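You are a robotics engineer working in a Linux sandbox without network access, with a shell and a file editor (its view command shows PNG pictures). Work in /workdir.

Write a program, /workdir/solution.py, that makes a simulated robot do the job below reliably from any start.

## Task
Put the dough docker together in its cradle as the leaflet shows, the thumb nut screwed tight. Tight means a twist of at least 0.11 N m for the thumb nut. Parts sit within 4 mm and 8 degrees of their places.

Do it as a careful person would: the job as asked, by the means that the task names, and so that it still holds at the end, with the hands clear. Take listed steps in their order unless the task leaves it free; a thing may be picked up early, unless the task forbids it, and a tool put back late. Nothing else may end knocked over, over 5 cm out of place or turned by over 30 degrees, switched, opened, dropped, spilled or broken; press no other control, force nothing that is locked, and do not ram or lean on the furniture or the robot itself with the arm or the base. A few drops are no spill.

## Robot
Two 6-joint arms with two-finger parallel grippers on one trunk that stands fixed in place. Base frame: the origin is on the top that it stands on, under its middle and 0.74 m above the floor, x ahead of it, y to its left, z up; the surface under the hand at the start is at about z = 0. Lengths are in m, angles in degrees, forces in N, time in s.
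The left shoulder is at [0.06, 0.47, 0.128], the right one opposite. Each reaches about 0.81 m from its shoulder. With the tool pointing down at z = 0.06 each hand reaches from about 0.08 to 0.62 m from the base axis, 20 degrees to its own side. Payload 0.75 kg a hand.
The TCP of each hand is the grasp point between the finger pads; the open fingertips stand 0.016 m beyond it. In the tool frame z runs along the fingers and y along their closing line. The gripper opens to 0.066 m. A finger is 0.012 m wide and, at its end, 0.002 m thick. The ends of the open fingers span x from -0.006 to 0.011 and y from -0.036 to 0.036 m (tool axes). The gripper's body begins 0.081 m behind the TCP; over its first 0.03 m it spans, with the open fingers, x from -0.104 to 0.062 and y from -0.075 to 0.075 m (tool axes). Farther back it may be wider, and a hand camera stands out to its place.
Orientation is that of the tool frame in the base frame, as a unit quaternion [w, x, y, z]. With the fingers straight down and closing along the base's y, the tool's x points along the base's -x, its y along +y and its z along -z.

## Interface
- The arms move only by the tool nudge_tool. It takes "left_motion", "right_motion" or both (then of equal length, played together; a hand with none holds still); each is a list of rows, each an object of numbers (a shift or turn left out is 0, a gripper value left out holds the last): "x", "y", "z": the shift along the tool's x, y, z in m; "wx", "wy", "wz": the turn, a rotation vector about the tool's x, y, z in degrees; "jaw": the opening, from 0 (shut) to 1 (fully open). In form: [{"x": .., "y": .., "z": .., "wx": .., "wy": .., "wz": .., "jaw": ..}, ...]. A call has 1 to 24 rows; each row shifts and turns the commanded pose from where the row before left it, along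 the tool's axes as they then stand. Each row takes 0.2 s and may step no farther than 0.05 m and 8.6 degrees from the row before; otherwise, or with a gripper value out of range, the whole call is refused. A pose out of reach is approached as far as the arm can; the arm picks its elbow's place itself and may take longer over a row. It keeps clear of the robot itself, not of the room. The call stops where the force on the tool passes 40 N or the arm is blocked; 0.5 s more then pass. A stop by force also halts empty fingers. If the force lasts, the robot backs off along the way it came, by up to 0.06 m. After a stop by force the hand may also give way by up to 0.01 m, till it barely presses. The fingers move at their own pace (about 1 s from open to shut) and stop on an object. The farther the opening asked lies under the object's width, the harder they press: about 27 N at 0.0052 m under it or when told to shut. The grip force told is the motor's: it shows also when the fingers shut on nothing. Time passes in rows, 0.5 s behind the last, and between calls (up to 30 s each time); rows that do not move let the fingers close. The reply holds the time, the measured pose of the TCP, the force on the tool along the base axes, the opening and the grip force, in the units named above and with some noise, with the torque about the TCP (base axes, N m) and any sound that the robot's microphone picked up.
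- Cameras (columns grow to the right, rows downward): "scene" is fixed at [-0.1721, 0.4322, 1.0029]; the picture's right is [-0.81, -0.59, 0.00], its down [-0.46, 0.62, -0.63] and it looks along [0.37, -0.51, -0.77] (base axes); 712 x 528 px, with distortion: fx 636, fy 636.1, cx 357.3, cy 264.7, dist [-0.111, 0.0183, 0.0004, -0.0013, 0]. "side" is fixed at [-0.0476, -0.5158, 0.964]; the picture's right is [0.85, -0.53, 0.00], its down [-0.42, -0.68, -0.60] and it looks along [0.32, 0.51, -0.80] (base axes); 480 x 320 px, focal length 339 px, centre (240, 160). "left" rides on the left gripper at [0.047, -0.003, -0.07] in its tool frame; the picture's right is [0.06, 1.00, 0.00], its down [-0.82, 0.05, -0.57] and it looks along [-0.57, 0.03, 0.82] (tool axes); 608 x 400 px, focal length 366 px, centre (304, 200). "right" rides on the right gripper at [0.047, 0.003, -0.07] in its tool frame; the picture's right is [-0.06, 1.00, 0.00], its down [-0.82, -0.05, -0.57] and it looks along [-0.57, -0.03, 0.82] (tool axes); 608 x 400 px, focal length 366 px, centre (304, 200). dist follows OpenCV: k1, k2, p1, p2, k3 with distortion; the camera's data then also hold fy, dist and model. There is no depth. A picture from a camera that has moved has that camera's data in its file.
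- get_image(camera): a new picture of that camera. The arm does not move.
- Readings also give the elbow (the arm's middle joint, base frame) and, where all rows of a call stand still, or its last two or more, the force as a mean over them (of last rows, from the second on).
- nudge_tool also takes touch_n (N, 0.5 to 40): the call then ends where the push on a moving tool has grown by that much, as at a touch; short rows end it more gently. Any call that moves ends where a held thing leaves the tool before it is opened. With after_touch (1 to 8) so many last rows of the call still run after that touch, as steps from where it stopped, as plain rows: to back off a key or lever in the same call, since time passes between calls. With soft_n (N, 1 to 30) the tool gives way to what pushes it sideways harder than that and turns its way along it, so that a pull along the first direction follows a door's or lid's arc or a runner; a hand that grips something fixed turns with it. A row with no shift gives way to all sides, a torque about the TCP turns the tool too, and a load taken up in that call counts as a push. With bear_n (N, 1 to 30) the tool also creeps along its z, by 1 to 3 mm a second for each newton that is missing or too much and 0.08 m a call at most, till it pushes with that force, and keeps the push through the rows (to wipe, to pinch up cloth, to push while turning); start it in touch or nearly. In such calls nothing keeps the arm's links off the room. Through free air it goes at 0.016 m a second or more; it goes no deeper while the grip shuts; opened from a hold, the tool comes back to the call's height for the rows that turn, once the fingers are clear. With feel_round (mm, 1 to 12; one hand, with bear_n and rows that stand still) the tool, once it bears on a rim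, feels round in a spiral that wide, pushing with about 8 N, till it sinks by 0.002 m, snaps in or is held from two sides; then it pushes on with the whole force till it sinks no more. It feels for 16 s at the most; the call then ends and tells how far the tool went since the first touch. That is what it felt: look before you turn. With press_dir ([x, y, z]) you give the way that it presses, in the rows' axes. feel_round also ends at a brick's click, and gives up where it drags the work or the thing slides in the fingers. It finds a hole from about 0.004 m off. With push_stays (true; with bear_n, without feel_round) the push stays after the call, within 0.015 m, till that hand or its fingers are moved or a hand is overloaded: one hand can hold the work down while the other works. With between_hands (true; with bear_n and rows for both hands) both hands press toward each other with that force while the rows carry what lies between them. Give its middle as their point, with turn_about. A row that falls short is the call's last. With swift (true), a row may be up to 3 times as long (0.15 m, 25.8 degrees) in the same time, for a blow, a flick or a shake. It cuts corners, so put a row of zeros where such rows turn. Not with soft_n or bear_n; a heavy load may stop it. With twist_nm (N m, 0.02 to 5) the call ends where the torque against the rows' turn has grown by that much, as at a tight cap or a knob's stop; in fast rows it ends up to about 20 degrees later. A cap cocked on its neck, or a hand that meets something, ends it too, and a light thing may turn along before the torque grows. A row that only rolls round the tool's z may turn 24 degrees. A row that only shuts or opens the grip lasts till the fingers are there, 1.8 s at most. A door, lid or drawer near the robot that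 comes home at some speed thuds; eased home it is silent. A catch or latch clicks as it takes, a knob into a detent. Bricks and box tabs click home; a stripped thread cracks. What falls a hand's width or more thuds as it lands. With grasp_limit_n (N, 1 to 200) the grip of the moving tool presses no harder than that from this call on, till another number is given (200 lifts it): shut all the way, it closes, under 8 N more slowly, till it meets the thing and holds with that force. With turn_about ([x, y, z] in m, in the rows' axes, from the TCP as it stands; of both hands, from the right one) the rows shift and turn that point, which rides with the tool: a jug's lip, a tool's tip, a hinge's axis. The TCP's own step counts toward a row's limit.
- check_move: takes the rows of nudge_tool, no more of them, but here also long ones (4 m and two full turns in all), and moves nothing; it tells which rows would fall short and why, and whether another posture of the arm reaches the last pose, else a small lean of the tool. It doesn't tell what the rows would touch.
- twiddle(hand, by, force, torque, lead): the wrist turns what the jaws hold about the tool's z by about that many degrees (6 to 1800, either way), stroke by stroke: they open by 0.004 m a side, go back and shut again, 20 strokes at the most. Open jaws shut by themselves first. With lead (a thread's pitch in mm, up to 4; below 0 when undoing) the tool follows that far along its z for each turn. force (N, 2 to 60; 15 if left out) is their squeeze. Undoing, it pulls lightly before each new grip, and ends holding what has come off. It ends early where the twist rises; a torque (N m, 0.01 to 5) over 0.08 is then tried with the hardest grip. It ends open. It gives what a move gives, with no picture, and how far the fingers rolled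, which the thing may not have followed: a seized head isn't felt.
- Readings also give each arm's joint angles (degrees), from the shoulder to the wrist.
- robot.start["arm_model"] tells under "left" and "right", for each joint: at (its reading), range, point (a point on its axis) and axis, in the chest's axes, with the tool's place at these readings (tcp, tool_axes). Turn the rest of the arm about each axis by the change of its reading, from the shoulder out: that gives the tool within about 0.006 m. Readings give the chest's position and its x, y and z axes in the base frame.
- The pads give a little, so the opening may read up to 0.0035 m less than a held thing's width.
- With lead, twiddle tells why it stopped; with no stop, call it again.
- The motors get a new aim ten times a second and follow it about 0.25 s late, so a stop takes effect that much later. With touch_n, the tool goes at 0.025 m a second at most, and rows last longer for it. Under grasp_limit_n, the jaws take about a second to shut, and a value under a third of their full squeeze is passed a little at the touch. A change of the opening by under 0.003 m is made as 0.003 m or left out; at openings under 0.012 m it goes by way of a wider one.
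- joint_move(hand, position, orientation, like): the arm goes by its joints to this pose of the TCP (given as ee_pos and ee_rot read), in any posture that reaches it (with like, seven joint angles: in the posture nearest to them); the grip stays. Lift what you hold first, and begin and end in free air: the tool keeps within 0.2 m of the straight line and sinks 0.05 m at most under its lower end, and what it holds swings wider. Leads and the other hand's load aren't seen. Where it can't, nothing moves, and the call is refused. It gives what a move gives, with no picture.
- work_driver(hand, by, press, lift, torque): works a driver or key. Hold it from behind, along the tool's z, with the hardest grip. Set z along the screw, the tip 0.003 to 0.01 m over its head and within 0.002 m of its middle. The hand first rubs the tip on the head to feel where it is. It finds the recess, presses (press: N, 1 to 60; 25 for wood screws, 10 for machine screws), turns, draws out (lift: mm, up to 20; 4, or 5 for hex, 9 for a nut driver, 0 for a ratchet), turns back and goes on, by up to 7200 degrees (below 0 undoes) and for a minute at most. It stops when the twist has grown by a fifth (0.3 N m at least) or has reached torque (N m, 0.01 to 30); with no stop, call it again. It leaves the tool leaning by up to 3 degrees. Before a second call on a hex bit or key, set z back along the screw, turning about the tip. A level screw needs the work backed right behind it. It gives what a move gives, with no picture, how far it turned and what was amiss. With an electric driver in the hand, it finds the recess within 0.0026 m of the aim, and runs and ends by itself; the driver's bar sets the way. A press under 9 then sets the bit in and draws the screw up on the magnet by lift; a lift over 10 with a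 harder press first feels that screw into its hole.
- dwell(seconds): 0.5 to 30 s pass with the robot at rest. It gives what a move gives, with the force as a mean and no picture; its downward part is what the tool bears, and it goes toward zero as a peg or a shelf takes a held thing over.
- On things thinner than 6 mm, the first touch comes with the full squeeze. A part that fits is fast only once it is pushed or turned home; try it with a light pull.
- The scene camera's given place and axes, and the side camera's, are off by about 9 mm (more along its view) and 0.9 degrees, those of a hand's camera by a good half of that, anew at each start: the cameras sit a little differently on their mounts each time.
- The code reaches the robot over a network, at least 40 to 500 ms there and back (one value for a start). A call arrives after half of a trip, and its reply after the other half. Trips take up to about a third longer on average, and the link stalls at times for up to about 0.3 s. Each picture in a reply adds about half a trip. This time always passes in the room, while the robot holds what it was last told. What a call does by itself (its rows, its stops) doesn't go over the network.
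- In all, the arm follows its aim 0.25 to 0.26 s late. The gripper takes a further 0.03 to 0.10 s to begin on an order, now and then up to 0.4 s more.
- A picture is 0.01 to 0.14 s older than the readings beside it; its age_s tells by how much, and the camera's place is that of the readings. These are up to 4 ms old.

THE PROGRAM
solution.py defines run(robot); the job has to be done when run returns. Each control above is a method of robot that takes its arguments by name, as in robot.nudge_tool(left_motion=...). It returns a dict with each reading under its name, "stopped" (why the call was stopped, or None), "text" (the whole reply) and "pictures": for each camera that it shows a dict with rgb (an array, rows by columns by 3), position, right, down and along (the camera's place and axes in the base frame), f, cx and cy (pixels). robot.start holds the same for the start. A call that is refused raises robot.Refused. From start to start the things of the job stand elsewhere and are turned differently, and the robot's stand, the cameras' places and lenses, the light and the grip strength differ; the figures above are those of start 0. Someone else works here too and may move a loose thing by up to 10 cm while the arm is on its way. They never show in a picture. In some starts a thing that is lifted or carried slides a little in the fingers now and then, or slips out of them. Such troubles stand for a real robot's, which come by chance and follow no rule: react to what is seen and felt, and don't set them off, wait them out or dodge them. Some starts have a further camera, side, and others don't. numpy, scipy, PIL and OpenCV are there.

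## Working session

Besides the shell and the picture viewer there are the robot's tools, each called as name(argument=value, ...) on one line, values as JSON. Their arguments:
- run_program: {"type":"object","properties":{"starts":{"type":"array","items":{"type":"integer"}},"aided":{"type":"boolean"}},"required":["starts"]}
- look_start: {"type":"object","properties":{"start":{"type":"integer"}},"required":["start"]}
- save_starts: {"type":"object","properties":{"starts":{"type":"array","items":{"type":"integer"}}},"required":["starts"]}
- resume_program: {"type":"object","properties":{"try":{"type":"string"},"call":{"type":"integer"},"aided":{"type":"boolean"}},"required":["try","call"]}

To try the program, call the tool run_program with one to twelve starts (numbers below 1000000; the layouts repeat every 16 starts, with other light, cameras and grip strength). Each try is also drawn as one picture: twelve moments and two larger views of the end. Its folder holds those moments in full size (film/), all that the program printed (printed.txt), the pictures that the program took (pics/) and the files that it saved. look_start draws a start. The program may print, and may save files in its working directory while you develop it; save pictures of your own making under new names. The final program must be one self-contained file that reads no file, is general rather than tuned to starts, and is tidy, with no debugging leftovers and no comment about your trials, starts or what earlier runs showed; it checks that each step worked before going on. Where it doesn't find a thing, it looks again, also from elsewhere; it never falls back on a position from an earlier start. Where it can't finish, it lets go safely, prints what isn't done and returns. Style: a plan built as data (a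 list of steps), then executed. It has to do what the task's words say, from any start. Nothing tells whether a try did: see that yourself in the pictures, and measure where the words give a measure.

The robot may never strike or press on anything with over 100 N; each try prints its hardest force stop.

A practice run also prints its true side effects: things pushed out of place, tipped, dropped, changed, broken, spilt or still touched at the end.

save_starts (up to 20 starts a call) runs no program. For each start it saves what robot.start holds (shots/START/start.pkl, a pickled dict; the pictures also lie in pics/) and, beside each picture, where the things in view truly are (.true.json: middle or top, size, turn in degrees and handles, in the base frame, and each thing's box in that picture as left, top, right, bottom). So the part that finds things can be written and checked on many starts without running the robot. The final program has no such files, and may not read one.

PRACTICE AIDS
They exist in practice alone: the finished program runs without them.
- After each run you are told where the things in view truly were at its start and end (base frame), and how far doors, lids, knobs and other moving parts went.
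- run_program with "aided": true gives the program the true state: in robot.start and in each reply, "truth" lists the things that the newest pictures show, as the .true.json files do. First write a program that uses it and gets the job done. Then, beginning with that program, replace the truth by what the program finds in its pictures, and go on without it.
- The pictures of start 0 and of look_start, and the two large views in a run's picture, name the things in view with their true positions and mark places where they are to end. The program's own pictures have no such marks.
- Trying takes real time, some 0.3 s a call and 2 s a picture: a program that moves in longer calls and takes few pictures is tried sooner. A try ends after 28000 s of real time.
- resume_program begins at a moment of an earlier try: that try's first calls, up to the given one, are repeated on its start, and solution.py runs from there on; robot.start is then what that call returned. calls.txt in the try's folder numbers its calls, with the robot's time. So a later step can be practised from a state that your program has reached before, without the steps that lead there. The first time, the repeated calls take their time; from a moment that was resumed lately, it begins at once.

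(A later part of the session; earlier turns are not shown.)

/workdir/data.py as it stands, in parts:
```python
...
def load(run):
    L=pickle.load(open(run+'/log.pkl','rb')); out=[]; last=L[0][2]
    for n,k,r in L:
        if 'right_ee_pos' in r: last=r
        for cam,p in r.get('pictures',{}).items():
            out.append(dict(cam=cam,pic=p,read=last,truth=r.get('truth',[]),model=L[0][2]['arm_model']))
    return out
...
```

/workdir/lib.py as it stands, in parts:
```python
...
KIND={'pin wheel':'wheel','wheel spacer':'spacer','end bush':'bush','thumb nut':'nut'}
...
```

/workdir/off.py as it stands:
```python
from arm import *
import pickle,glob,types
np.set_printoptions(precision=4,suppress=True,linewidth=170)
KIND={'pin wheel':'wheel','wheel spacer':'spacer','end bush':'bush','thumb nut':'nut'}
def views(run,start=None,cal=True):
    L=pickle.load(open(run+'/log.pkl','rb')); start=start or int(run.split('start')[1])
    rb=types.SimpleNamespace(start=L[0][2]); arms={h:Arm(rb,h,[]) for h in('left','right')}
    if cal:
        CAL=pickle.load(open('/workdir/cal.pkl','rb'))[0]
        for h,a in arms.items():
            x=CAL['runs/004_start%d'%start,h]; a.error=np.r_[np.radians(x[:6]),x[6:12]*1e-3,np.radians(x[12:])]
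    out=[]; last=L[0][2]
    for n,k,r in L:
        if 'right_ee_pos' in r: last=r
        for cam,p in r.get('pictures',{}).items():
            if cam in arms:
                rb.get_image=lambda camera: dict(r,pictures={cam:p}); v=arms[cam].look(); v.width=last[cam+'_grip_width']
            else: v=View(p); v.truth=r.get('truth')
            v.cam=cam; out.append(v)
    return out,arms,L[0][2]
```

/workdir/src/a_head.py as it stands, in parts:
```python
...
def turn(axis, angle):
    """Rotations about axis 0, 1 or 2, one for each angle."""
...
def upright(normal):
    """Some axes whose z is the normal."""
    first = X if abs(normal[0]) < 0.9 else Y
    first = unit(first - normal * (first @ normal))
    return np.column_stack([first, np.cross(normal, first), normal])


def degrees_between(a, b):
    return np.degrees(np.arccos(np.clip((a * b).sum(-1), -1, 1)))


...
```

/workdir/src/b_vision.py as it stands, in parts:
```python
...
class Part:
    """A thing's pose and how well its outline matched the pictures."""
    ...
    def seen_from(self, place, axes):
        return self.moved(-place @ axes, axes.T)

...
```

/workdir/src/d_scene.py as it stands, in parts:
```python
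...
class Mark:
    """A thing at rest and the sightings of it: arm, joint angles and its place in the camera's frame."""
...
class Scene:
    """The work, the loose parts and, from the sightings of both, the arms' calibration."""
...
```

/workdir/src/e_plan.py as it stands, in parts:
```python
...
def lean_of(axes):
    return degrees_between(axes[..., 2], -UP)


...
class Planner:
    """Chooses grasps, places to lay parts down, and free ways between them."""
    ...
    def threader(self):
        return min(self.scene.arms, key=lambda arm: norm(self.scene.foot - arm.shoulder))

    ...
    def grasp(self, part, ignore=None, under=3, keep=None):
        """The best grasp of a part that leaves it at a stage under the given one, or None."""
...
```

```bash
cd /workdir && cat src/e_plan.py; cat lib.py
```

```text
# ---------------------------------------------------------------- choosing poses and ways

def hand_spheres(opening, held=None):
    """Spheres (x, y, z, radius) in the tool frame that cover the hand and what it holds."""
    spheres = [(x, y, -0.096, 0.02) for x in (-0.015, 0.015) for y in np.linspace(-0.062, 0.062, 9)]
    spheres += [(0.051, y, -0.08, 0.017) for y in (-0.013, 0, 0.013)] + [(0.04, 0, -0.107, 0.025)]
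    spheres += [(x, y, -0.115, 0.024) for x in (-0.048, -0.068, -0.087) for y in (-0.006, 0.006)]
    spheres += [(0, 0, z, 0.05) for z in (-0.14, -0.17, -0.2)]
    for depth in (0.0017, 0.005, 0.009, 0.0145, 0.021, 0.029, 0.039, 0.052, 0.068, 0.085):
        radius, half = 0.0015 + 0.125 * depth, min(0.005 + 0.366 * depth, 0.03)
        spheres += [(PAD_X + x * (half - radius), y * (opening / 2 + radius), FINGERTIP - depth, radius + 0.03 * depth)
                    for x in (-1, 0, 1) for y in (-1, 1)]
    if held:
        radius, half = SHAPES[held.kind]
        points = np.vstack([spokes(12), spokes(6) / 2]) * (radius - half)
        spheres += [(*point, half) for point in held.centre + points @ held.axes.T]
    return np.array(spheres)


def room(arm, q, spheres, solids):
    """The least gap between the solids and the hand or forearm, at each set of joint angles."""
    elbow, wrist, tcp, axes = links(q + arm.error[:6])
    forearm = wrist[..., None, :] + (elbow - wrist)[..., None, :] * np.linspace(0.12, 1, 7)[:, None]
    points = np.concatenate([tcp[..., None, :] + spheres[:, :3] @ axes.swapaxes(-1, -2), forearm], -2)
    points, radii = points + arm.shoulder + arm.error[6:9], np.r_[spheres[:, 3], [0.045] * 7]
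    least = np.full(q.shape[:-1], 0.03)
    for solid in solids:
        if (solid.gap(points[..., ::7, :]) < 0.09).any():
            least = np.minimum(least, (solid.gap(points) - radii).min(-1))
    return least


def lean_of(axes):
    return degrees_between(axes[..., 2], -UP)


def stage_of(arm, held, threader):
    """How often a part that is held like this has still to be laid down before it can be threaded."""
    tilt = degrees_between(held.normal, -UP)
    tilt = tilt if held.kind == 'nut' else np.minimum(tilt, 180 - tilt)
    return int(tilt > 10 or arm is not threader) + int(tilt > 52)


@dataclass(eq=False)
class Pose:
    """A pose of a hand at work, and what speaks against it."""
    arm: Arm
    tcp: np.ndarray
    axes: np.ndarray
    cost: float
    opening: float = OPENING
    stage: int = 0

    def back(self, distance):
        return self.tcp - self.axes[:, 2] * distance


class Planner:
    """Chooses grasps, places to lay parts down, and free ways between them."""

    def __init__(self, scene):
        self.scene = scene

    @property
    def threader(self):
        return min(self.scene.arms, key=lambda arm: norm(self.scene.foot - arm.shoulder))

    def rank(self, arm, tcp, axes, cost, stops, opening, obstacles, limit=np.inf, slack=0.0):
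        """The poses, cheapest first, that the arm reaches with room to spare at all the stops about them."""
        q = arm.solve(tcp[:, None] + stops, axes[:, None])
        cost = cost + 0.01 * lean_of(axes) + 0.15 * abs(q[:, 0, 5]) + 0.2 * abs(q[:, 0, 3])
        cost = cost + 3 * np.maximum(0.65 - q[..., 2].min(1), 0) + 3 * np.maximum(q[..., 4].max(1) - 2.03, 0)
        order = np.argsort(cost)
        order = order[(arm.allows(q - 0.02) & arm.allows(q + 0.02)).all(1)[order]]
        spheres, poses = hand_spheres(opening), []
        for batch in np.split(order, range(32, len(order), 32)):
            if not len(batch) or cost[batch[0]] > limit:
                break
            beside, below = (room(arm, q[batch], spheres, solids).min(1) for solids in (obstacles, self.scene.ground()))
            total = cost[batch] + 5e4 * np.maximum(0.01 - beside, 0) ** 2 + 1e3 * np.maximum(0.001 - below, 0)
            poses += [Pose(arm, tcp[i], axes[i], price, opening)
                      for i, price, free in zip(batch, total, (beside > 0.001) & (below > 0.0002)) if free]
            limit = min([limit] + [pose.cost + slack for pose in poses])
        return sorted(poses, key=lambda pose: pose.cost)

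    def grasp(self, part, ignore=None, under=3, keep=None):
        """The best grasp of a part that leaves it at a stage under the given one, or None."""
        radius, half = SHAPES[part.kind]
        spins = turn(2, np.radians(np.arange(15, 360, 30) if part.kind == 'wheel' else np.arange(0, 360, 10)))
        depth = min(half - 0.0012, 0.0058)
        holds = [(turn(1, np.radians(tilt)) @ DOWN, 2 * radius, depths, 0.025 * min(abs(tilt), 180 - abs(tilt)))
                 for tilt in (0, 15, -15, 30, -30, 45, -45, 135, -135, 180) for depths in [(depth, 0.002, 0.0005)]]
        holds += [(turn(0, np.pi / 2), 2 * half, (0.003, -0.003), 0.0)]
        obstacles, best = self.scene.obstacles(ignore), None
        for hold, width, depths, penalty in holds:
            axes = part.axes @ spins @ hold
            axes = axes[lean_of(axes) < 60]
            for arm, depth, gap in itertools.product(self.scene.arms, depths, (0.012, 0.006)):
                stage = stage_of(arm, Part(part.kind, part.centre, hold.T), self.threader)
                cost = 2.5 * stage + penalty + 150 * (depths[0] - depth) + 80 * (0.012 - gap) + 2 * abs(axes[:, 2, 1])
                if keep:
                    cost = cost + 0.2 * norm((axes - keep.axes).reshape(-1, 9)) + 0.5 * (arm is not keep.arm)
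                if stage >= under or not len(axes) or (best and cost.min() > best.cost):
                    continue
                tcp = part.centre - axes @ [0.0 if part.kind == 'nut' else 0.003, 0, FINGERTIP - depth]
                stops = np.stack([axes[:, :, 2] * -back for back in (0, NEAR, STANDOFF)] + [0 * tcp + UP * LIFT], 1)
                for pose in self.rank(arm, tcp, axes, cost, stops, min(width + gap, OPENING), obstacles, best.cost if best else np.inf)[:1]:
                    if best is None or pose.cost < best.cost:
                        best, pose.stage = pose, stage
        return best

    def landing(self, arm):
        """Where and how to lay the held part down so that it can be taken up again in a better way."""
        scene, held = self.scene, arm.held
        stage, (radius, half) = max(stage_of(arm, held, self.threader), 1), SHAPES[held.kind]
        held = held if held.kind == 'nut' else held.facing(-UP)
        rests, height = ([np.eye(3)], half) if stage == 1 else ([upright(way) for way in spokes(12)], radius)
        axes = np.concatenate([rest @ turn(2, np.radians(np.arange(0, 360, 15))) @ held.axes.T for rest in rests])
        axes = axes[lean_of(axes) < (60 if stage == 1 else lean_of(axes).min() + 8)]
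        spots = lattice(np.arange(0.1, 0.5, 0.0125), np.arange(-0.4, 0.4, 0.0125), [0])
        spots = spots[scene.floor(spots, radius + 0.02) == scene.floor(spots, -radius - 0.006)]
        spots[:, 2] = scene.floor(spots) + height
        obstacles = scene.obstacles()
        space = np.min([solid.gap(spots + UP * up) for solid in obstacles for up in (0, 0.07)], 0) - radius
        beyond = sum(np.maximum(norm((spots - hand.shoulder)[:, :2]) - 0.55, 0) for hand in (arm, self.threader))
        cost = 40 * np.maximum(0.05 - space, 0) + 20 * beyond + 2 * norm(spots - arm.pose()[0])
        tried = []
        for index in np.argsort(np.where(space > 0.012, cost, np.inf))[:150]:
            if any(norm(spots[index] - spot) < 0.02 for spot in tried):
                continue
            tried.append(spots[index])
            drops = np.repeat([0.001, 0.003, 0.006], len(axes))
            turns = np.tile(axes, (3, 1, 1))
            tcp = spots[index] + UP * drops[:, None] - turns @ held.centre
            stops = np.stack([turns[:, :, 2] * -back for back in (0, NEAR, STANDOFF)], 1)
            for pose in self.rank(arm, tcp, turns, 300 * drops, stops, min(arm.width + 0.01, OPENING), obstacles, slack=stage - 1)[:1 if stage == 1 else 12]:
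                laid = held.moved(pose.tcp, pose.axes)
                after = self.grasp(Part(held.kind, spots[index], laid.axes), under=stage)
                if after and after.cost < 4 * stage - 1:
                    return pose
        raise Trouble(f'there is no room to lay the {held.kind} down')

    def on_axle(self, arm, roll=0.0, keep=None):
        """The tool's axes that set the held part square to the axle, a wheel with a pin toward the handle."""
        scene, held = self.scene, arm.held.facing(-UP)
        axle = unit(scene.tip - scene.foot)
        square = rot(np.cross(UP, axle)) @ scene.board.axes
        axes = square @ turn(2, np.radians(np.arange(0, 360, 30 if held.kind == 'wheel' else 10))) @ held.axes.T
        tcp = scene.on_axle(TIP_HEIGHT + SHAPES[held.kind][1] + HOVER) - axes @ held.centre
        drop = TIP_HEIGHT + SHAPES[held.kind][1] + HOVER - self.release_height(held)
        stops = np.tile(-axle * np.linspace(0, drop, 5)[:, None], (len(tcp), 1, 1))
        cost = 0.5 * abs(arm.solve(tcp, axes)[:, 5] - roll)
        poses = self.rank(arm, tcp, axes, cost, stops, min(arm.width + 0.008, OPENING), scene.frame()[:6])
        if not poses:
            raise Trouble('the hand cannot get over the axle')
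        return poses[0]

    def release_height(self, held):
        """Where a part is let go: just over its seat, or as low as the tip lets the hand's body come."""
        return max(self.scene.stack_top + SHAPES[held.kind][1] + 0.002, TIP_HEIGHT - 0.069 - held.centre[2])

    def vantage(self, arm, point, distance, yaw):
        """Joint angles that have a point in clear view at some distance from the camera."""
        axes = pointing(arm.heading(point) + yaw)
        for _ in range(3):
            q = arm.stretch_to(point - axes @ (arm.camera_place + np.array([-0.458, 0, 0.889]) * distance), axes)
            axes = arm.pose(q)[1]
        return q

    def is_free(self, arm, q, gap=0.012):
        return arm.allows(q) and room(arm, q, hand_spheres(arm.width, arm.held), self.scene.obstacles() + self.scene.ground()) > gap

    def route(self, arm, goal):
        """Corners of a short way to the goal that keeps its distance from everything."""
        spheres, solids = hand_spheres(arm.width, arm.held), self.scene.obstacles() + self.scene.ground()
        nodes = [arm.home]
        for tcp, axes in map(arm.pose, (arm.q, goal)):
            inward = unit((arm.shoulder - tcp) * [1, 1, 0])
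            places = [tcp - axes[:, 2] * back for back in (0.03, 0.07)]
            places += [np.r_[tcp[:2], height] + inward * pull for height in (0.1, 0.16, 0.225, 0.27) for pull in (0, 0.08)
                       if height > tcp[2] + 0.01]
            nodes += [arm.stretch_to(place, axes) for place in places]
        nodes = np.array([arm.q, goal] + [q for q in nodes if self.is_free(arm, q, 0.002)])
        gaps = room(arm, nodes, spheres, solids)
        queue, done = [(0.0, 0.0, True, (0,))], set()
        while queue:
            _, cost, checked, way = heapq.heappop(queue)
            if way[-1] in done:
                continue
            if not checked:
                along = room(arm, joint_line(*nodes[list(way[-2:])], 0.008), spheres, solids)
                if along.min() > min(0.014, gaps[list(way[-2:])].min() - 0.002):
                    cost += 2 * np.maximum(0.02 - along, 0).sum()
                    heapq.heappush(queue, (cost + sweep(nodes[way[-1]], goal), cost, True, way))
                continue
            if way[-1] == 1:
                return nodes[list(way[1:])]
            done.add(way[-1])
            for index in set(range(len(nodes))) - done:
                further = cost + sweep(nodes[way[-1]], nodes[index]) + 0.03
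                heapq.heappush(queue, (further + sweep(nodes[index], goal), further, False, way + (index,)))
        raise Trouble(f'the {arm.side} arm has no free way')
import glob,pickle,types,time,sys
for _f in sorted(glob.glob('/workdir/src/[a-y]_*.py')): exec(compile(open(_f).read(),_f,'exec'))
np.set_printoptions(precision=4,suppress=True,linewidth=170)
KIND={'pin wheel':'wheel','wheel spacer':'spacer','end bush':'bush','thumb nut':'nut'}
def old_views(run):
    """views of an old log, through the new Arm class"""
    L=pickle.load(open(run+'/log.pkl','rb')); rb=types.SimpleNamespace(start=L[0][2]); arms={h:Arm(rb,h) for h in('left','right')}; out=[]
    for n,k,r in L[1:]:
        if 'right_ee_pos' in r:
            for a in arms.values(): a.note(r)
        for cam in r.get('pictures',{}):
            if cam in arms:
                rb.get_image=lambda camera: r; v=arms[cam].look(); v.truth=r.get('truth'); out.append(v)
    return out,arms,L[0][2]
def draw(v,parts=(),mask=True):
    im=np.clip(v.soft,0,255).astype(np.uint8)[...,::-1].copy()
    if mask: im[~v.free]=im[~v.free]//2+np.array([70,0,70],np.uint8)
    for p in parts:
        P=outline(p.kind,(v.eye-p.centre)@p.axes,True)[0]
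        for u in v.project(p.centre+P@p.axes.T):
            if abs(u).max()<2000: cv2.circle(im,tuple(int(round(x*16)) for x in u),10,(0,255,0) if p.quality>0.6 else (0,0,255),-1,cv2.LINE_AA,4)
        u=v.project(p.centre)
        if abs(u).max()<2000: cv2.putText(im,'%s %.2f'%(p.kind[0],p.quality),(int(u[0])+12,int(u[1])-12),0,0.45,(255,255,0),1)
    return im
def sheet(ims,cols,path='v/m.png',s=1):
    ims=[cv2.resize(i,None,fx=s,fy=s,interpolation=cv2.INTER_AREA if s<1 else cv2.INTER_CUBIC) for i in ims]; ims+=[np.zeros_like(ims[0])]*(-len(ims)%cols)
    cv2.imwrite(path,np.vstack([np.hstack(ims[i:i+cols]) for i in range(0,len(ims),cols)]))
```

View /workdir/start0/pics/000_scene.png

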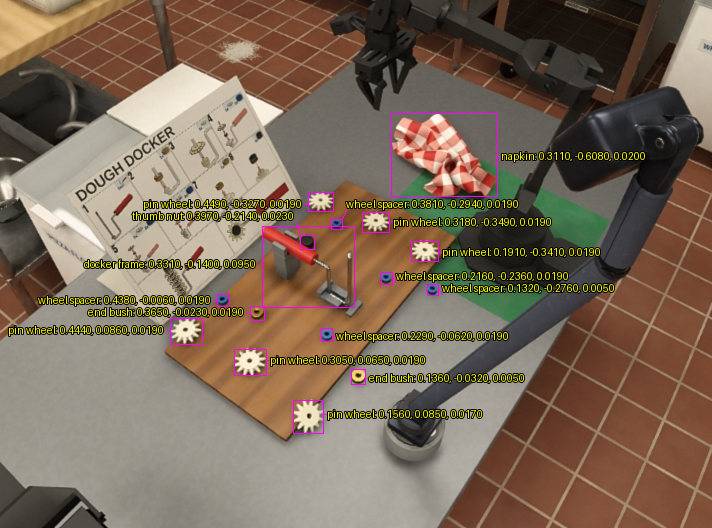

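```bash
cd /workdir && cat t26.py | head -40; cat solution.py; cat exp.py; ls runs; python -c "
import json; d=json.load(open('shots/3/pics/000_scene.true.json'))
for t in d['things']: print(t)" | cut -c1-260
```

```text
from lib import *
import off
def calibrated(st,run=None):
    V,arms,S=old_views(run or 'runs/004_start%d'%st); CAL=pickle.load(open('cal.pkl','rb'))[0]
    for h,a in arms.items():
        x=CAL['runs/004_start%d'%st,h]; H=[v for v in V if v.arm is a and v.grip>0.064][:7]
        if not run: a.calibrate_camera(H)
        a.error=np.r_[np.radians(x[:6]),x[6:9]*1e-3,np.radians(x[12:])]; a.camera_shift[:]=0
        a.camera_shift=rot(a.error[9:]).T@(a.camera_place+x[9:12]*1e-3-a.mount()[0])
        a.error[9:]=a.camera_axes@a.error[9:]; a.camera_shift[:]=0; a.camera_shift=rot(a.error[9:]).T@(a.camera_place+x[9:12]*1e-3-a.mount()[0])
    sc=Scene(list(arms.values())); fr=np.array([x for x in S['truth'] if x['name']=='docker frame'][0]['centre'])
    sc.foot=fr*[1,1,0]-[0.0955,0,0]; sc.tip=sc.foot+UP*TIP_HEIGHT; sc.board=Part('board',sc.foot+[BOARD_MIDDLE,0,0.014],np.eye(3))
    for v in V: v.arm.register(v)
    return V,sc,S
def tile(v,c,parts,label):
    u=v.project(c); r=max(v.scale(c)*SHAPES[parts[0].kind if parts else 'wheel'][0]*1.7,20) if parts else max(v.scale(c)*0.035,20); k=64/r
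    M=np.array([[k,0,64-k*u[0]],[0,k,64-k*u[1]]]); im=cv2.warpAffine(draw(v),M,(128,128),flags=cv2.INTER_CUBIC)
    for p in parts:
        for w in v.project(p.centre+outline(p.kind,(v.eye-p.centre)@p.axes,True)[0]@p.axes.T): cv2.circle(im,tuple(int(x) for x in (M@np.r_[w,1])*16),12,(0,255,0),-1,cv2.LINE_AA,4)
    cv2.putText(im,label,(2,10),0,0.36,(255,255,0),1); return im
def work(st):
    V,sc,S=calibrated(st); F=[];M=[];G=[]; t0=time.time()
    for v in V:
        if v.grip<0.064: continue
        w=copy.copy(v)
        for s in sc.frame(): w.hide(s.corners())
        T=[x for x in v.truth if x['name'] in KIND]; hit=set()
        for p in sc.detect(w):
            m=[j for j,t in enumerate(T) if KIND[t['name']]==p.kind and norm(np.cross(t['centre']-p.centre,unit(p.centre-v.eye)))<0.004]
            tl=degrees_between(abs(p.normal),UP)
            if m and abs(tl-min(T[m[0]]['tilt'],180-T[m[0]]['tilt']))<12: hit.add(m[0]); G.append((p.kind,p.quality,p.shown,(np.array(T[m[0]]['centre'])-p.centre)@unit(p.centre-v.eye)/norm(p.centre-v.eye),norm(p.centre-v.eye)))
            else: F.append(tile(w,p.centre,[p],'%d %s %.2f %.2f %d'%(st,p.kind[0],p.quality,p.shown,tl)))
        for j,t in enumerate(T):
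            c=np.array(t['centre']); r=SHAPES[KIND[t['name']]][0]
            if j not in hit and w.sees(w.project(c+spokes(8)*r)).all(): M.append(tile(w,c,[],'%d %s %d d%.2f'%(st,KIND[t['name']][0],t['tilt'],norm(c-v.eye))))
    return F,M,G,(time.time()-t0)/len(V)
if __name__=='__main__':
    from multiprocessing import Pool
    R=Pool(2).map(work,(1,3,4,7,11,13)); F,M,G=[sum((r[i] for r in R),[]) for i in range(3)]
    print('false',len(F),'missed',len(M),'good',len(G),[round(r[3],2) for r in R])
import sys; sys.path.insert(0,'/workdir')
from exp import *
def roll(a,deg,step=23.,**k):
    n=int(abs(deg)/step)+1
    r=a.call('nudge_tool',right_motion=[{'wz':deg/n}]*n+[{'x':0.}]*k.pop('still',0),**k)
    if r['stopped']: a.lost()
    else: a.aim=(a.aim[0],a.aim[1]@turn(2,np.radians(deg)))
    return r
def run(robot):
    e=Exp(robot,1); a=e.arms['right']; l=e.arms['left']
    def truth():
        v=a.look(); return [(t['centre'],t['yaw'],t['tilt']) for t in v.truth if 'nut' in t['name'] or 'frame' in t['name']]
    def st(tag): e.p(tag,'roll %.1f'%np.degrees(a.q[5]),np.round((a.pose()[0]-base)*1e3,1),'F',a.force,'T',a.reply['right_wrist_torque'],a.width,a.reply['right_gripper_force'],a.reply['stopped'] or '',[l for l in a.reply['text'].split('\n') if 'sound' in l or 'hear' in l])
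    try:
        a.jump((0.25,-0.4,0.24),ori(20)); l.jump((0.25,0.47,0.28),ori(0))
        kind='nut'
        hand,Q=e.grab(a,kind,(0.377,-0.143),clear=0.003,px=-0.001)
        hand[2]=0.0105
        p,R=a.pose(); a.line([*p[:2],0.215],R); R=ori(e.az(a,e.tip)+150); base=e.tip+[0,0,SHAPES[kind][1]]-R@hand
        a.line(base+[0,0,0.02],R,still=1); a.look()
        a.line(base+[0,0,0.004],R,0.01); e.p('hover',a.settle(base+[0,0,0.004],R,0.0007)); e.state(a,'hover')
        for dz in(-0.001,-0.004,-0.007):
            a.line(base+[0,0,dz],R,0.003); st(dz)
        e.p(truth())
        for i in range(9):
            for j in range(3):
                roll(a,100); st('turn')
            e.p(truth())
            a.jaw(0.036); st('open'); roll(a,-300); st('back')
            a.line(base+[0,0,-0.004-0.001*min(i,7)],R); st('down'); e.p(truth())
            a.jaw(0,grasp_limit_n=6); st('shut')
        for f in(6,9,12,16,20,27):
            a.jaw(0.036); a.jaw(0,grasp_limit_n=f); st('shut %d'%f)
            for j in range(6):
                roll(a,3,1.1,still=2); st('slow')
            e.p(truth())
        a.jaw(0.036); st('open'); e.p(truth())
    finally: e.save()
from arm import *
import pickle
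np.set_printoptions(precision=4,suppress=True,linewidth=170)
KIND={'pin wheel':'wheel','wheel spacer':'spacer','end bush':'bush','thumb nut':'nut'}
class Exp:
    def __init__(s,robot,start):
        s.log=[('start',{},robot.start)]; s.arms={h:Arm(robot,h,s.log) for h in('left','right')}; s.f=open('log.txt','w'); s.robot=robot
        CAL=pickle.load(open('/workdir/cal.pkl','rb'))[0]
        for h,a in s.arms.items():
            x=CAL['runs/004_start%d'%start,h]; a.error=np.r_[np.radians(x[:6]),x[6:12]*1e-3,np.radians(x[12:])]
        T=robot.start['truth']; fr=[t for t in T if t['name']=='docker frame'][0]['centre']; s.tip=np.array([fr[0]-0.0955,fr[1],0.176])
    def p(s,*a): print(len(s.log)-1,*a,file=s.f,flush=True)
    def save(s): pickle.dump(s.log,open('log.pkl','wb'))
    def state(s,a,tag=''): s.p(tag,'p',a.pose()[0],'tilt',np.round(np.degrees(a.pose()[1][:2,2]),1),'w',a.width,a.reply[a.side+'_gripper_force'],'F',a.force,a.reply['stopped'] or '')
    def az(s,a,p): return np.degrees(np.arctan2(*(np.array(p)-a.shoulder)[1::-1]))
    def grab(s,a,kind,xy,onpin=False,clear=0.0015,px=0.003):
        c=np.array([*xy,0.019]); R=ori(s.az(a,c))
        p=a.pose()[0]; a.line([p[0],p[1],0.22]) if p[2]<0.21 else None
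        up=np.array([*c[:2],0.22])
        while np.linalg.norm(up+[0,0,.2]-a.shoulder)>0.595: up[:2]+=(a.shoulder-up)[:2]*.02
        a.line(up,R); a.line(c+[0,0,0.07],R,still=1)
        for i in range(2):
            v=a.look(); B=[b for b in blobs(v,[kind])]; b=min(B,key=lambda b:np.linalg.norm(b[1][:2]-c[:2]))
            c,Q,q,seen=fit_flat(v,kind,b[1],0.005); s.p(kind,'fit',c,q,seen)
            yaw=s.az(a,c)
            if kind=='wheel':
                ph=np.degrees(np.arctan2(Q[1,0],Q[0,0]))+(0 if onpin else 15); yaw=yaw+(ph-yaw+15)%30-15
            R=ori(yaw); g=c-R[:,0]*px; g[2]=c[2]-SHAPES[kind][1]+0.016+clear
            if i==0: a.line(g+[0,0,0.03],R,still=1)
        a.line(g+[0,0,0.014],R,0.01); s.p('settle',a.settle(g+[0,0,0.014],R))
        a.line(g,R,0.007); s.state(a,'down'); s.p('settle',a.settle(g,R,0.0015,0.001))
        a.jaw(0); s.state(a,'shut'); p,Rm=a.pose(); hand=(c-p)@Rm; s.p('expected in hand',hand)
        a.line(g+[0,0,0.03],R,0.015,still=1); s.state(a,'lifted'); v=a.look(); p,Rm=a.pose(v.q)
        c2,Q2,q,seen=fit([v],kind,p+Rm@hand,Q); hand=(c2-p)@Rm; s.p('seen in hand',hand,Q2[:,2]@Rm,q)
        return hand,Rm.T@Q2
    def thread(s,a,kind,hand,off=(0,0),low=0.10,obs=None):
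        p,R=a.pose(); up=np.array([*p[:2],0.215])
        while np.linalg.norm(up+[0,0,.2]-a.shoulder)>0.595: up[:2]+=(a.shoulder-up)[:2]*.02
        a.line(up,R); R=ori(s.az(a,s.tip)); base=s.tip+[*off,SHAPES[kind][1]]-R@hand
        a.line(base+[0,0,0.02]-R[:,0]*0.03,R,still=1); a.look()
        a.line(base+[0,0,0.012],R,0.01,still=1); a.look()
        a.line(base+[0,0,0.004],R,0.01); s.p('hover',a.settle(base+[0,0,0.004],R,0.0007)); s.state(a,'hover'); a.look()
        if obs: obs.look()
        for dz in(-0.002,-0.008,-0.014):
            a.line(base+[0,0,dz],R,0.003); s.p(dz,np.round((a.pose()[0]-base)*1e3,1),a.force)
        a.look()
        if obs: obs.look()
        return base,R
002_start0
003_start0
004_start1
004_start11
004_start13
004_start3
004_start4
004_start7
005_start1
005_start4
006_start1
007_start1
008_start1
009_start1
{'name': 'end bush', 'centre': [0.141, -0.152, 0.005], 'size': [0.025, 0.024, 0.01], 'yaw': 64.0, 'tilt': 0, 'foot_top_z': [0.0, 0.01], 'box': [356, 293, 368, 306]}
{'name': 'pin wheel', 'centre': [0.195, 0.102, 0.019], 'size': [0.056, 0.056, 0.01], 'yaw': -39.0, 'tilt': 0, 'foot_top_z': [0.014, 0.024], 'box': [222, 269, 250, 297]}
{'name': 'wheel spacer', 'centre': [0.153, -0.071, 0.01], 'size': [0.021, 0.02, 0.01], 'yaw': 89.0, 'tilt': 90, 'foot_top_z': [-0.004, 0.024], 'box': [316, 293, 327, 299]}
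{'name': 'pin wheel', 'centre': [0.305, 0.065, 0.019], 'size': [0.056, 0.056, 0.01], 'yaw': -69.0, 'tilt': 0, 'foot_top_z': [0.014, 0.024], 'box': [238, 216, 265, 242]}
{'name': 'wheel spacer', 'centre': [0.281, -0.08, 0.019], 'size': [0.021, 0.02, 0.01], 'yaw': 106.0, 'tilt': 0, 'foot_top_z': [0.014, 0.024], 'box': [316, 229, 326, 239]}
{'name': 'pin wheel', 'centre': [0.375, -0.041, 0.019], 'size': [0.056, 0.056, 0.01], 'yaw': 126.0, 'tilt': 0, 'foot_top_z': [0.014, 0.024], 'box': [286, 180, 312, 205]}
{'name': 'wheel spacer', 'centre': [0.266, -0.214, 0.019], 'size': [0.021, 0.02, 0.01], 'yaw': 172.0, 'tilt': 0, 'foot_top_z': [0.014, 0.024], 'box': [381, 230, 391, 241]}
{'name': 'pin wheel', 'centre': [0.203, -0.327, 0.019], 'size': [0.056, 0.056, 0.01], 'yaw': 176.0, 'tilt': 0, 'foot_top_z': [0.014, 0.024], 'box': [430, 247, 457, 274]}
{'name': 'wheel spacer', 'centre': [0.478, -0.046, 0.005], 'size': [0.021, 0.02, 0.01], 'yaw': 21.0, 'tilt': 180, 'foot_top_z': [0.0, 0.01], 'box': [294, 143, 304, 153]}
{'name': 'pin wheel', 'centre': [0.3, -0.324, 0.019], 'size': [0.056, 0.056, 0.01], 'yaw': 151.0, 'tilt': 0, 'foot_top_z': [0.014, 0.024], 'box': [423, 202, 450, 228]}
{'name': 'wheel spacer', 'centre': [0.449, -0.339, 0.019], 'size': [0.021, 0.02, 0.01], 'yaw': -48.0, 'tilt': 0, 'foot_top_z': [0.014, 0.024], 'box': [431, 142, 441, 152]}
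{'name': 'pin wheel', 'centre': [0.389, -0.268, 0.019], 'size': [0.056, 0.056, 0.01], 'yaw': 87.0, 'tilt': 0, 'foot_top_z': [0.014, 0.024], 'box': [393, 164, 419, 189]}
{'name': 'end bush', 'centre': [0.374, -0.184, 0.019], 'size': [0.025, 0.024, 0.01], 'yaw': -49.0, 'tilt': 0, 'foot_top_z': [0.014, 0.024], 'box': [361, 181, 373, 194]}
{'name': 'thumb nut', 'centre': [0.465, -0.192, 0.014], 'size': [0.028, 0.028, 0.017], 'yaw': 90.0, 'tilt': 90, 'foot_top_z': [-0.002, 0.03], 'box': [360, 141, 374, 153]}
{'name': 'docker frame', 'centre': [0.331, -0.14, 0.095], 'size': [0.026, 0.209, 0.162], 'yaw': -90.0, 'tilt': 0, 'foot_top_z': [0.014, 0.176], 'box': [336, 146, 356, 257]}
{'name': 'napkin', 'centre': [0.311, -0.608, 0.02], 'corners': [[0.172, -0.622, 0.023], [0.397, -0.751, 0.0], [0.446, -0.601, 0.0], [0.262, -0.507, 0.005]], 'top_z': 0.058, 'own_corners': [[0.301, -0.515, 0.0], [0.172, -0.622, 0.023], [0.397, -0.751, 0.0], [0.
```

```bash
cd /workdir && cat > t28.py <<'EOF'
from lib import *
import json
def truth_scene(st):
    S=pickle.load(open('shots/%d/start.pkl'%st,'rb')); rb=types.SimpleNamespace(start=S); arms=[Arm(rb,h) for h in('left','right')]
    T=json.load(open('shots/%d/pics/000_scene.true.json'%st))['things']; sc=Scene(arms)
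    fr=np.array([x for x in T if x['name']=='docker frame'][0]['centre'])
    sc.foot=fr*[1,1,0]-[0.0955,0,0]; sc.tip=sc.foot+UP*TIP_HEIGHT; sc.board=Part('board',sc.foot+[BOARD_MIDDLE,0,0.014],np.eye(3))
    for t in T:
        if t['name'] not in KIND: continue
        c=np.array(t['centre']); tl=t['tilt']; kind=KIND[t['name']]
        if tl<4 or tl>176: ax=turn(2,np.radians(t['yaw']))@(DOWN if tl>90 else np.eye(3))
        else:
            loc=c-sc.board.centre; k=np.argmax(abs(loc[:2])-BOARD_HALF); out=np.eye(3)[k]*np.sign(loc[k]); a=np.radians(min(tl,180-tl))
            ax=upright(UP*np.cos(a)+out*np.sin(a))
        m=Mark(Part(kind,c,ax)); sc.loose.append(m)
    return sc
def work(st):
    sc=truth_scene(st); pl=Planner(sc); out=[]
    for m in sc.loose:
        t0=time.time(); g=pl.grasp(m.part,m); t1=time.time()-t0
        tl=degrees_between(m.part.normal,UP)
        if g is None: out.append('%d %s %s tilt %d NONE'%(st,m.part.kind,m.part.centre,tl)); continue
        held=m.part.seen_from(g.tcp,g.axes)
        if g.cost>1.3 or g.stage: out.append('%d %s %s tilt %d: %s cost %.2f stage %d lean %d open %.3f held %s n %s t %.2f'%(st,m.part.kind,m.part.centre,tl,g.arm.side,g.cost,g.stage,lean_of(g.axes),g.opening,np.round(held.centre*1e3,1),np.round(held.normal,2),t1))
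    return pl.threader.side,len(sc.loose),out
if __name__=='__main__':
    from multiprocessing import Pool
    for st,(s,n,o) in enumerate(Pool(2).map(work,range(16))):
        print('layout',st,s,n)
        for l in o: print('   ',l)
EOF
export OMP_NUM_THREADS=1 OPENBLAS_NUM_THREADS=1; time python t28.py
```

```text
layout 0 right 14
    0 wheel [0.156 0.085 0.017] tilt 35: left cost 3.78 stage 1 lean 20 open 0.066 held [ 3.   0.  12.2] n [ 0.26  0.   -0.97] t 0.06
    0 wheel [0.305 0.065 0.019] tilt 0: left cost 2.51 stage 1 lean 0 open 0.066 held [ 3.   0.  12.2] n [ 0.  0. -1.] t 0.01
    0 wheel [0.444 0.086 0.019] tilt 0: left cost 2.53 stage 1 lean 0 open 0.066 held [ 3.   0.  12.2] n [ 0.  0. -1.] t 0.01
    0 spacer [ 0.438 -0.006  0.019] tilt 0: left cost 3.31 stage 1 lean 14 open 0.032 held [ 3. -0. 14.] n [-0.26  0.   -0.97] t 0.05
layout 1 right 14
    1 wheel [0.232 0.219 0.019] tilt 0: left cost 2.52 stage 1 lean 0 open 0.066 held [ 3.   0.  12.2] n [ 0.  0. -1.] t 0.01
    1 spacer [0.254 0.12  0.019] tilt 0: left cost 2.50 stage 1 lean 0 open 0.032 held [ 3.   0.  12.2] n [ 0.  0. -1.] t 0.01
    1 wheel [0.355 0.165 0.019] tilt 0: left cost 2.52 stage 1 lean 0 open 0.066 held [ 3.   0.  12.2] n [ 0.  0. -1.] t 0.01
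    1 wheel [0.448 0.153 0.019] tilt 0: left cost 2.53 stage 1 lean 0 open 0.066 held [ 3.   0.  12.2] n [ 0.  0. -1.] t 0.01
    1 spacer [0.309 0.239 0.019] tilt 0: left cost 2.51 stage 1 lean 0 open 0.032 held [ 3.   0.  12.2] n [ 0.  0. -1.] t 0.01
    1 spacer [0.361 0.034 0.019] tilt 0: left cost 2.50 stage 1 lean 0 open 0.032 held [ 3.   0.  12.2] n [ 0.  0. -1.] t 0.02
layout 2 right 14
    2 bush [ 0.23  -0.094  0.019] tilt 0: right cost 3.02 stage 0 lean 0 open 0.036 held [ 3.   0.  12.2] n [ 0.  0. -1.] t 0.11
    2 wheel [0.226 0.16  0.019] tilt 0: left cost 2.53 stage 1 lean 0 open 0.066 held [ 3.  -0.  12.2] n [ 0.  0. -1.] t 0.01
    2 wheel [0.355 0.115 0.019] tilt 0: left cost 2.51 stage 1 lean 0 open 0.066 held [ 3.   0.  12.2] n [ 0.  0. -1.] t 0.01
    2 wheel [0.374 0.027 0.019] tilt 0: left cost 2.51 stage 1 lean 0 open 0.066 held [ 3.   0.  12.2] n [ 0.  0. -1.] t 0.01
    2 spacer [ 0.531 -0.045  0.005] tilt 180 NONE
    2 nut [0.499 0.027 0.023] tilt 0: left cost 3.04 stage 1 lean 14 open 0.040 held [ 0.  -0.  10.2] n [-0.26  0.   -0.97] t 0.01
layout 3 right 14
    3 wheel [0.195 0.102 0.019] tilt 0: left cost 2.54 stage 1 lean 0 open 0.066 held [ 3.   0.  12.2] n [ 0.  0. -1.] t 0.01
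    3 spacer [ 0.153 -0.071  0.01 ] tilt 90 NONE
    3 wheel [0.305 0.065 0.019] tilt 0: left cost 2.51 stage 1 lean 0 open 0.066 held [ 3.   0.  12.2] n [ 0.  0. -1.] t 0.01
    3 spacer [ 0.478 -0.046  0.005] tilt 180 NONE
    3 bush [ 0.374 -0.184  0.019] tilt 0: right cost 3.49 stage 1 lean 14 open 0.036 held [ 3.  0. 14.] n [-0.26  0.   -0.97] t 0.27
    3 nut [ 0.465 -0.192  0.014] tilt 90: right cost 6.45 stage 2 lean 19 open 0.029 held [ 0.  0. 19.] n [-0.  1.  0.] t 0.08
layout 4 right 14
    4 wheel [0.219 0.158 0.019] tilt 0: left cost 2.51 stage 1 lean 0 open 0.066 held [ 3.  -0.  12.2] n [ 0.  0. -1.] t 0.01
    4 wheel [0.355 0.165 0.019] tilt 0: left cost 2.52 stage 1 lean 0 open 0.066 held [ 3.   0.  12.2] n [ 0.  0. -1.] t 0.01
    4 wheel [0.465 0.122 0.019] tilt 0: left cost 2.50 stage 1 lean 0 open 0.066 held [ 3.   0.  12.2] n [ 0.  0. -1.] t 0.01
    4 spacer [0.316 0.008 0.019] tilt 0: right cost 2.48 stage 0 lean 0 open 0.026 held [ 3.  0. 14.] n [ 0.  0. -1.] t 0.16
    4 bush [0.481 0.047 0.019] tilt 0: left cost 3.30 stage 1 lean 14 open 0.036 held [ 3. -0. 14.] n [-0.26  0.   -0.97] t 0.04
layout 5 right 14
    5 wheel [0.19  0.15  0.011] tilt 18: left cost 3.13 stage 1 lean 18 open 0.066 held [ 3.   0.  12.2] n [ 0.  0. -1.] t 0.01
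    5 wheel [0.4   0.072 0.019] tilt 0: left cost 2.51 stage 1 lean 0 open 0.066 held [ 3.   0.  12.2] n [ 0.  0. -1.] t 0.01
    5 spacer [0.296 0.017 0.019] tilt 0: right cost 2.64 stage 0 lean 0 open 0.032 held [ 3.  -0.  15.5] n [ 0.  0. -1.] t 0.21
    5 wheel [0.495 0.138 0.019] tilt 0: left cost 2.52 stage 1 lean 0 open 0.066 held [ 3.   0.  12.2] n [ 0.  0. -1.] t 0.01
    5 spacer [ 0.381 -0.093  0.019] tilt 0: right cost 1.64 stage 0 lean 0 open 0.026 held [ 3.   0.  12.2] n [ 0.  0. -1.] t 0.10
    5 bush [0.453 0.002 0.019] tilt 0: left cost 3.68 stage 1 lean 14 open 0.036 held [ 3. -0. 14.] n [-0.26  0.   -0.97] t 0.15
layout 6 right 14
    6 wheel [0.214 0.247 0.016] tilt 29: left cost 3.42 stage 1 lean 29 open 0.066 held [ 3.   0.  12.2] n [ 0.  0. -1.] t 0.01
    6 wheel [0.355 0.165 0.019] tilt 0: left cost 2.52 stage 1 lean 0 open 0.066 held [ 3.   0.  12.2] n [ 0.  0. -1.] t 0.01
    6 wheel [0.445 0.165 0.019] tilt 0: left cost 2.50 stage 1 lean 0 open 0.066 held [ 3.   0.  12.2] n [ 0.  0. -1.] t 0.01
    6 spacer [0.4   0.033 0.019] tilt 0: left cost 2.54 stage 1 lean 0 open 0.032 held [ 3.   0.  12.2] n [ 0.  0. -1.] t 0.02
    6 spacer [0.343 0.003 0.019] tilt 0: left cost 3.37 stage 1 lean 14 open 0.032 held [ 3. -0. 14.] n [-0.26  0.   -0.97] t 0.36
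layout 7 right 14
    7 wheel [0.204 0.235 0.016] tilt 32: left cost 3.38 stage 1 lean 32 open 0.066 held [ 3.   0.  12.2] n [ 0.  0. -1.] t 0.01
    7 spacer [ 0.232 -0.025  0.019] tilt 0: right cost 2.05 stage 0 lean 0 open 0.032 held [ 3.  -0.  12.2] n [ 0.  0. -1.] t 0.20
    7 wheel [0.355 0.165 0.019] tilt 0: left cost 2.52 stage 1 lean 0 open 0.066 held [ 3.   0.  12.2] n [ 0.  0. -1.] t 0.01
    7 wheel [0.485 0.189 0.019] tilt 0: left cost 2.50 stage 1 lean 0 open 0.066 held [ 3.   0.  12.2] n [ 0.  0. -1.] t 0.01
    7 spacer [0.331 0.003 0.019] tilt 0: left cost 3.35 stage 1 lean 14 open 0.032 held [ 3.  0. 14.] n [-0.26  0.   -0.97] t 0.33
    7 bush [ 0.422 -0.087  0.019] tilt 0: right cost 3.39 stage 1 lean 14 open 0.036 held [ 3.  0. 14.] n [-0.26  0.   -0.97] t 0.25
layout 8 right 14
    8 wheel [0.274 0.101 0.019] tilt 0: left cost 2.51 stage 1 lean 0 open 0.066 held [ 3.   0.  12.2] n [ 0.  0. -1.] t 0.01
    8 wheel [0.375 0.089 0.019] tilt 0: left cost 2.53 stage 1 lean 0 open 0.066 held [ 3.   0.  12.2] n [ 0.  0. -1.] t 0.01
    8 wheel [0.463 0.164 0.019] tilt 0: left cost 2.52 stage 1 lean 0 open 0.066 held [ 3.   0.  12.2] n [ 0.  0. -1.] t 0.01
    8 spacer [0.499 0.025 0.019] tilt 0: left cost 3.36 stage 1 lean 14 open 0.032 held [ 3. -0. 14.] n [-0.26  0.   -0.97] t 0.03
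    8 bush [0.446 0.039 0.019] tilt 0: left cost 3.07 stage 1 lean 0 open 0.036 held [ 3.   0.  12.2] n [ 0.  0. -1.] t 0.03
layout 9 right 14
    9 wheel [0.404 0.064 0.019] tilt 0: left cost 2.53 stage 1 lean 0 open 0.066 held [ 3.   0.  12.2] n [ 0.  0. -1.] t 0.01
    9 spacer [0.287 0.174 0.005] tilt 180: left cost 2.50 stage 1 lean 0 open 0.032 held [ 3.   0.  12.2] n [0. 0. 1.] t 0.10
    9 spacer [ 0.487 -0.051  0.019] tilt 0: right cost 4.00 stage 1 lean 14 open 0.032 held [ 3.   0.  15.5] n [-0.26  0.   -0.97] t 0.10
layout 10 right 14
    10 wheel [0.226 0.215 0.019] tilt 0: left cost 2.52 stage 1 lean 0 open 0.066 held [ 3.   0.  12.2] n [ 0.  0. -1.] t 0.01
    10 wheel [0.355 0.165 0.019] tilt 0: left cost 2.52 stage 1 lean 0 open 0.066 held [ 3.   0.  12.2] n [ 0.  0. -1.] t 0.01
    10 wheel [0.481 0.168 0.019] tilt 0: left cost 2.50 stage 1 lean 0 open 0.066 held [ 3.  -0.  12.2] n [ 0.  0. -1.] t 0.01
    10 spacer [ 0.307 -0.001  0.019] tilt 0: left cost 4.22 stage 1 lean 29 open 0.032 held [ 3.  0. 14.] n [ 0.5   0.   -0.87] t 0.64
    10 spacer [0.439 0.014 0.019] tilt 0: left cost 3.38 stage 1 lean 14 open 0.032 held [ 3.  0. 14.] n [-0.26  0.   -0.97] t 0.11
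    10 spacer [0.391 0.022 0.019] tilt 0: left cost 2.57 stage 1 lean 0 open 0.032 held [ 3.   0.  12.2] n [ 0.  0. -1.] t 0.02
    10 bush [0.49  0.041 0.019] tilt 0: left cost 3.30 stage 1 lean 14 open 0.036 held [ 3.  0. 14.] n [-0.26  0.   -0.97] t 0.04
layout 11 left 14
    11 wheel [ 0.254 -0.251  0.019] tilt 0: right cost 2.52 stage 1 lean 0 open 0.066 held [ 3.  -0.  12.2] n [ 0.  0. -1.] t 0.01
    11 spacer [ 0.436 -0.036  0.019] tilt 0: right cost 3.45 stage 1 lean 14 open 0.032 held [ 3. -0. 14.] n [-0.26  0.   -0.97] t 0.20
    11 wheel [ 0.374 -0.195  0.019] tilt 0: right cost 2.52 stage 1 lean 0 open 0.066 held [ 3.   0.  12.2] n [ 0.  0. -1.] t 0.01
    11 spacer [0.352 0.055 0.019] tilt 0: left cost 3.38 stage 1 lean 14 open 0.032 held [ 3.  0. 14.] n [-0.26  0.   -0.97] t 0.31
    11 wheel [ 0.478 -0.176  0.019] tilt 0: right cost 2.53 stage 1 lean 0 open 0.066 held [ 3.   0.  12.2] n [ 0.  0. -1.] t 0.01
    11 bush [ 0.494 -0.052  0.019] tilt 0: right cost 3.38 stage 1 lean 14 open 0.036 held [ 3.  0. 14.] n [-0.26  0.   -0.97] t 0.04
layout 12 right 14
    12 wheel [ 0.295 -0.081  0.019] tilt 0: right cost 2.27 stage 0 lean 0 open 0.066 held [ 3.   0.  12.2] n [ 0.  0. -1.] t 0.04
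    12 spacer [ 0.282 -0.183  0.019] tilt 0: right cost 4.14 stage 1 lean 29 open 0.032 held [ 3. -0. 14.] n [ 0.5   0.   -0.87] t 0.43
    12 wheel [0.481 0.083 0.019] tilt 0: left cost 2.66 stage 1 lean 0 open 0.066 held [ 3.   0.  12.2] n [ 0.  0. -1.] t 0.01
    12 spacer [0.244 0.138 0.019] tilt 0: left cost 2.51 stage 1 lean 0 open 0.032 held [ 3.   0.  12.2] n [ 0.  0. -1.] t 0.01
    12 spacer [ 0.438 -0.006  0.019] tilt 0: left cost 3.31 stage 1 lean 14 open 0.032 held [ 3. -0. 14.] n [-0.26  0.   -0.97] t 0.07
    12 spacer [ 0.477 -0.014  0.019] tilt 0: right cost 3.40 stage 1 lean 14 open 0.032 held [ 3. -0. 14.] n [-0.26  0.   -0.97] t 0.04
    12 bush [ 0.473 -0.09   0.019] tilt 0: right cost 4.16 stage 1 lean 29 open 0.036 held [ 3.  0. 14.] n [ 0.5   0.   -0.87] t 0.29
layout 13 right 14
    13 wheel [0.225 0.174 0.019] tilt 0: left cost 2.50 stage 1 lean 0 open 0.066 held [ 3.   0.  12.2] n [ 0.  0. -1.] t 0.01
    13 wheel [0.355 0.165 0.019] tilt 0: left cost 2.52 stage 1 lean 0 open 0.066 held [ 3.   0.  12.2] n [ 0.  0. -1.] t 0.01
    13 wheel [0.448 0.144 0.019] tilt 0: left cost 2.52 stage 1 lean 0 open 0.066 held [ 3.   0.  12.2] n [ 0.  0. -1.] t 0.01
    13 spacer [0.286 0.237 0.019] tilt 0: left cost 2.50 stage 1 lean 0 open 0.032 held [ 3.   0.  12.2] n [ 0.  0. -1.] t 0.01
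    13 spacer [ 0.443 -0.08   0.019] tilt 0: right cost 3.63 stage 1 lean 14 open 0.032 held [ 3.  0. 14.] n [-0.26  0.   -0.97] t 0.20
    13 spacer [0.482 0.007 0.019] tilt 0: left cost 3.85 stage 1 lean 14 open 0.032 held [ 3.  0. 14.] n [-0.26  0.   -0.97] t 0.10
    13 nut [0.397 0.062 0.023] tilt 0: left cost 2.51 stage 1 lean 0 open 0.040 held [ 0.   0.  10.2] n [ 0.  0. -1.] t 0.02
layout 14 right 14
    14 wheel [0.222 0.175 0.019] tilt 0: left cost 2.51 stage 1 lean 0 open 0.066 held [ 3.   0.  12.2] n [ 0.  0. -1.] t 0.01
    14 wheel [0.355 0.115 0.019] tilt 0: left cost 2.51 stage 1 lean 0 open 0.066 held [ 3.   0.  12.2] n [ 0.  0. -1.] t 0.01
    14 wheel [0.49  0.121 0.019] tilt 0: left cost 2.53 stage 1 lean 0 open 0.066 held [ 3.   0.  12.2] n [ 0.  0. -1.] t 0.01
    14 bush [0.499 0.024 0.019] tilt 0: left cost 3.31 stage 1 lean 14 open 0.036 held [ 3.  0. 14.] n [-0.26  0.   -0.97] t 0.03
layout 15 right 14
    15 wheel [0.305 0.228 0.019] tilt 0: left cost 2.50 stage 1 lean 0 open 0.066 held [ 3.   0.  12.2] n [ 0.  0. -1.] t 0.01
    15 spacer [ 0.245 -0.074  0.019] tilt 0: left cost 3.51 stage 1 lean 14 open 0.032 held [ 3.  0. 14.] n [-0.26  0.   -0.97] t 0.31
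    15 wheel [0.35  0.094 0.019] tilt 0: left cost 2.53 stage 1 lean 0 open 0.066 held [ 3.   0.  12.2] n [ 0.  0. -1.] t 0.01
    15 wheel [0.456 0.163 0.019] tilt 0: left cost 2.51 stage 1 lean 0 open 0.066 held [ 3.   0.  12.2] n [ 0.  0. -1.] t 0.01
    15 spacer [0.201 0.183 0.011] tilt 54: left cost 3.66 stage 1 lean 39 open 0.032 held [ 3.  -0.  12.2] n [-0.26 -0.   -0.97] t 0.03
    15 spacer [0.497 0.052 0.019] tilt 0: left cost 3.31 stage 1 lean 14 open 0.032 held [ 3. -0. 14.] n [-0.26  0.   -0.97] t 0.04
    15 spacer [0.444 0.026 0.019] tilt 0: left cost 3.30 stage 1 lean 14 open 0.032 held [ 3. -0. 14.] n [-0.26  0.   -0.97] t 0.07
    15 bush [0.445 0.075 0.019] tilt 0: left cost 2.50 stage 1 lean 0 open 0.036 held [ 3.   0.  12.2] n [ 0.  0. -1.] t 0.02
    15 nut [0.382 0.003 0.023] tilt 0: left cost 3.09 stage 1 lean 14 open 0.040 held [ 0.   0.  10.2] n [-0.26  0.   -0.97] t 0.35
real	0m5.785s
user	0m10.040s
sys	0m0.106s
```

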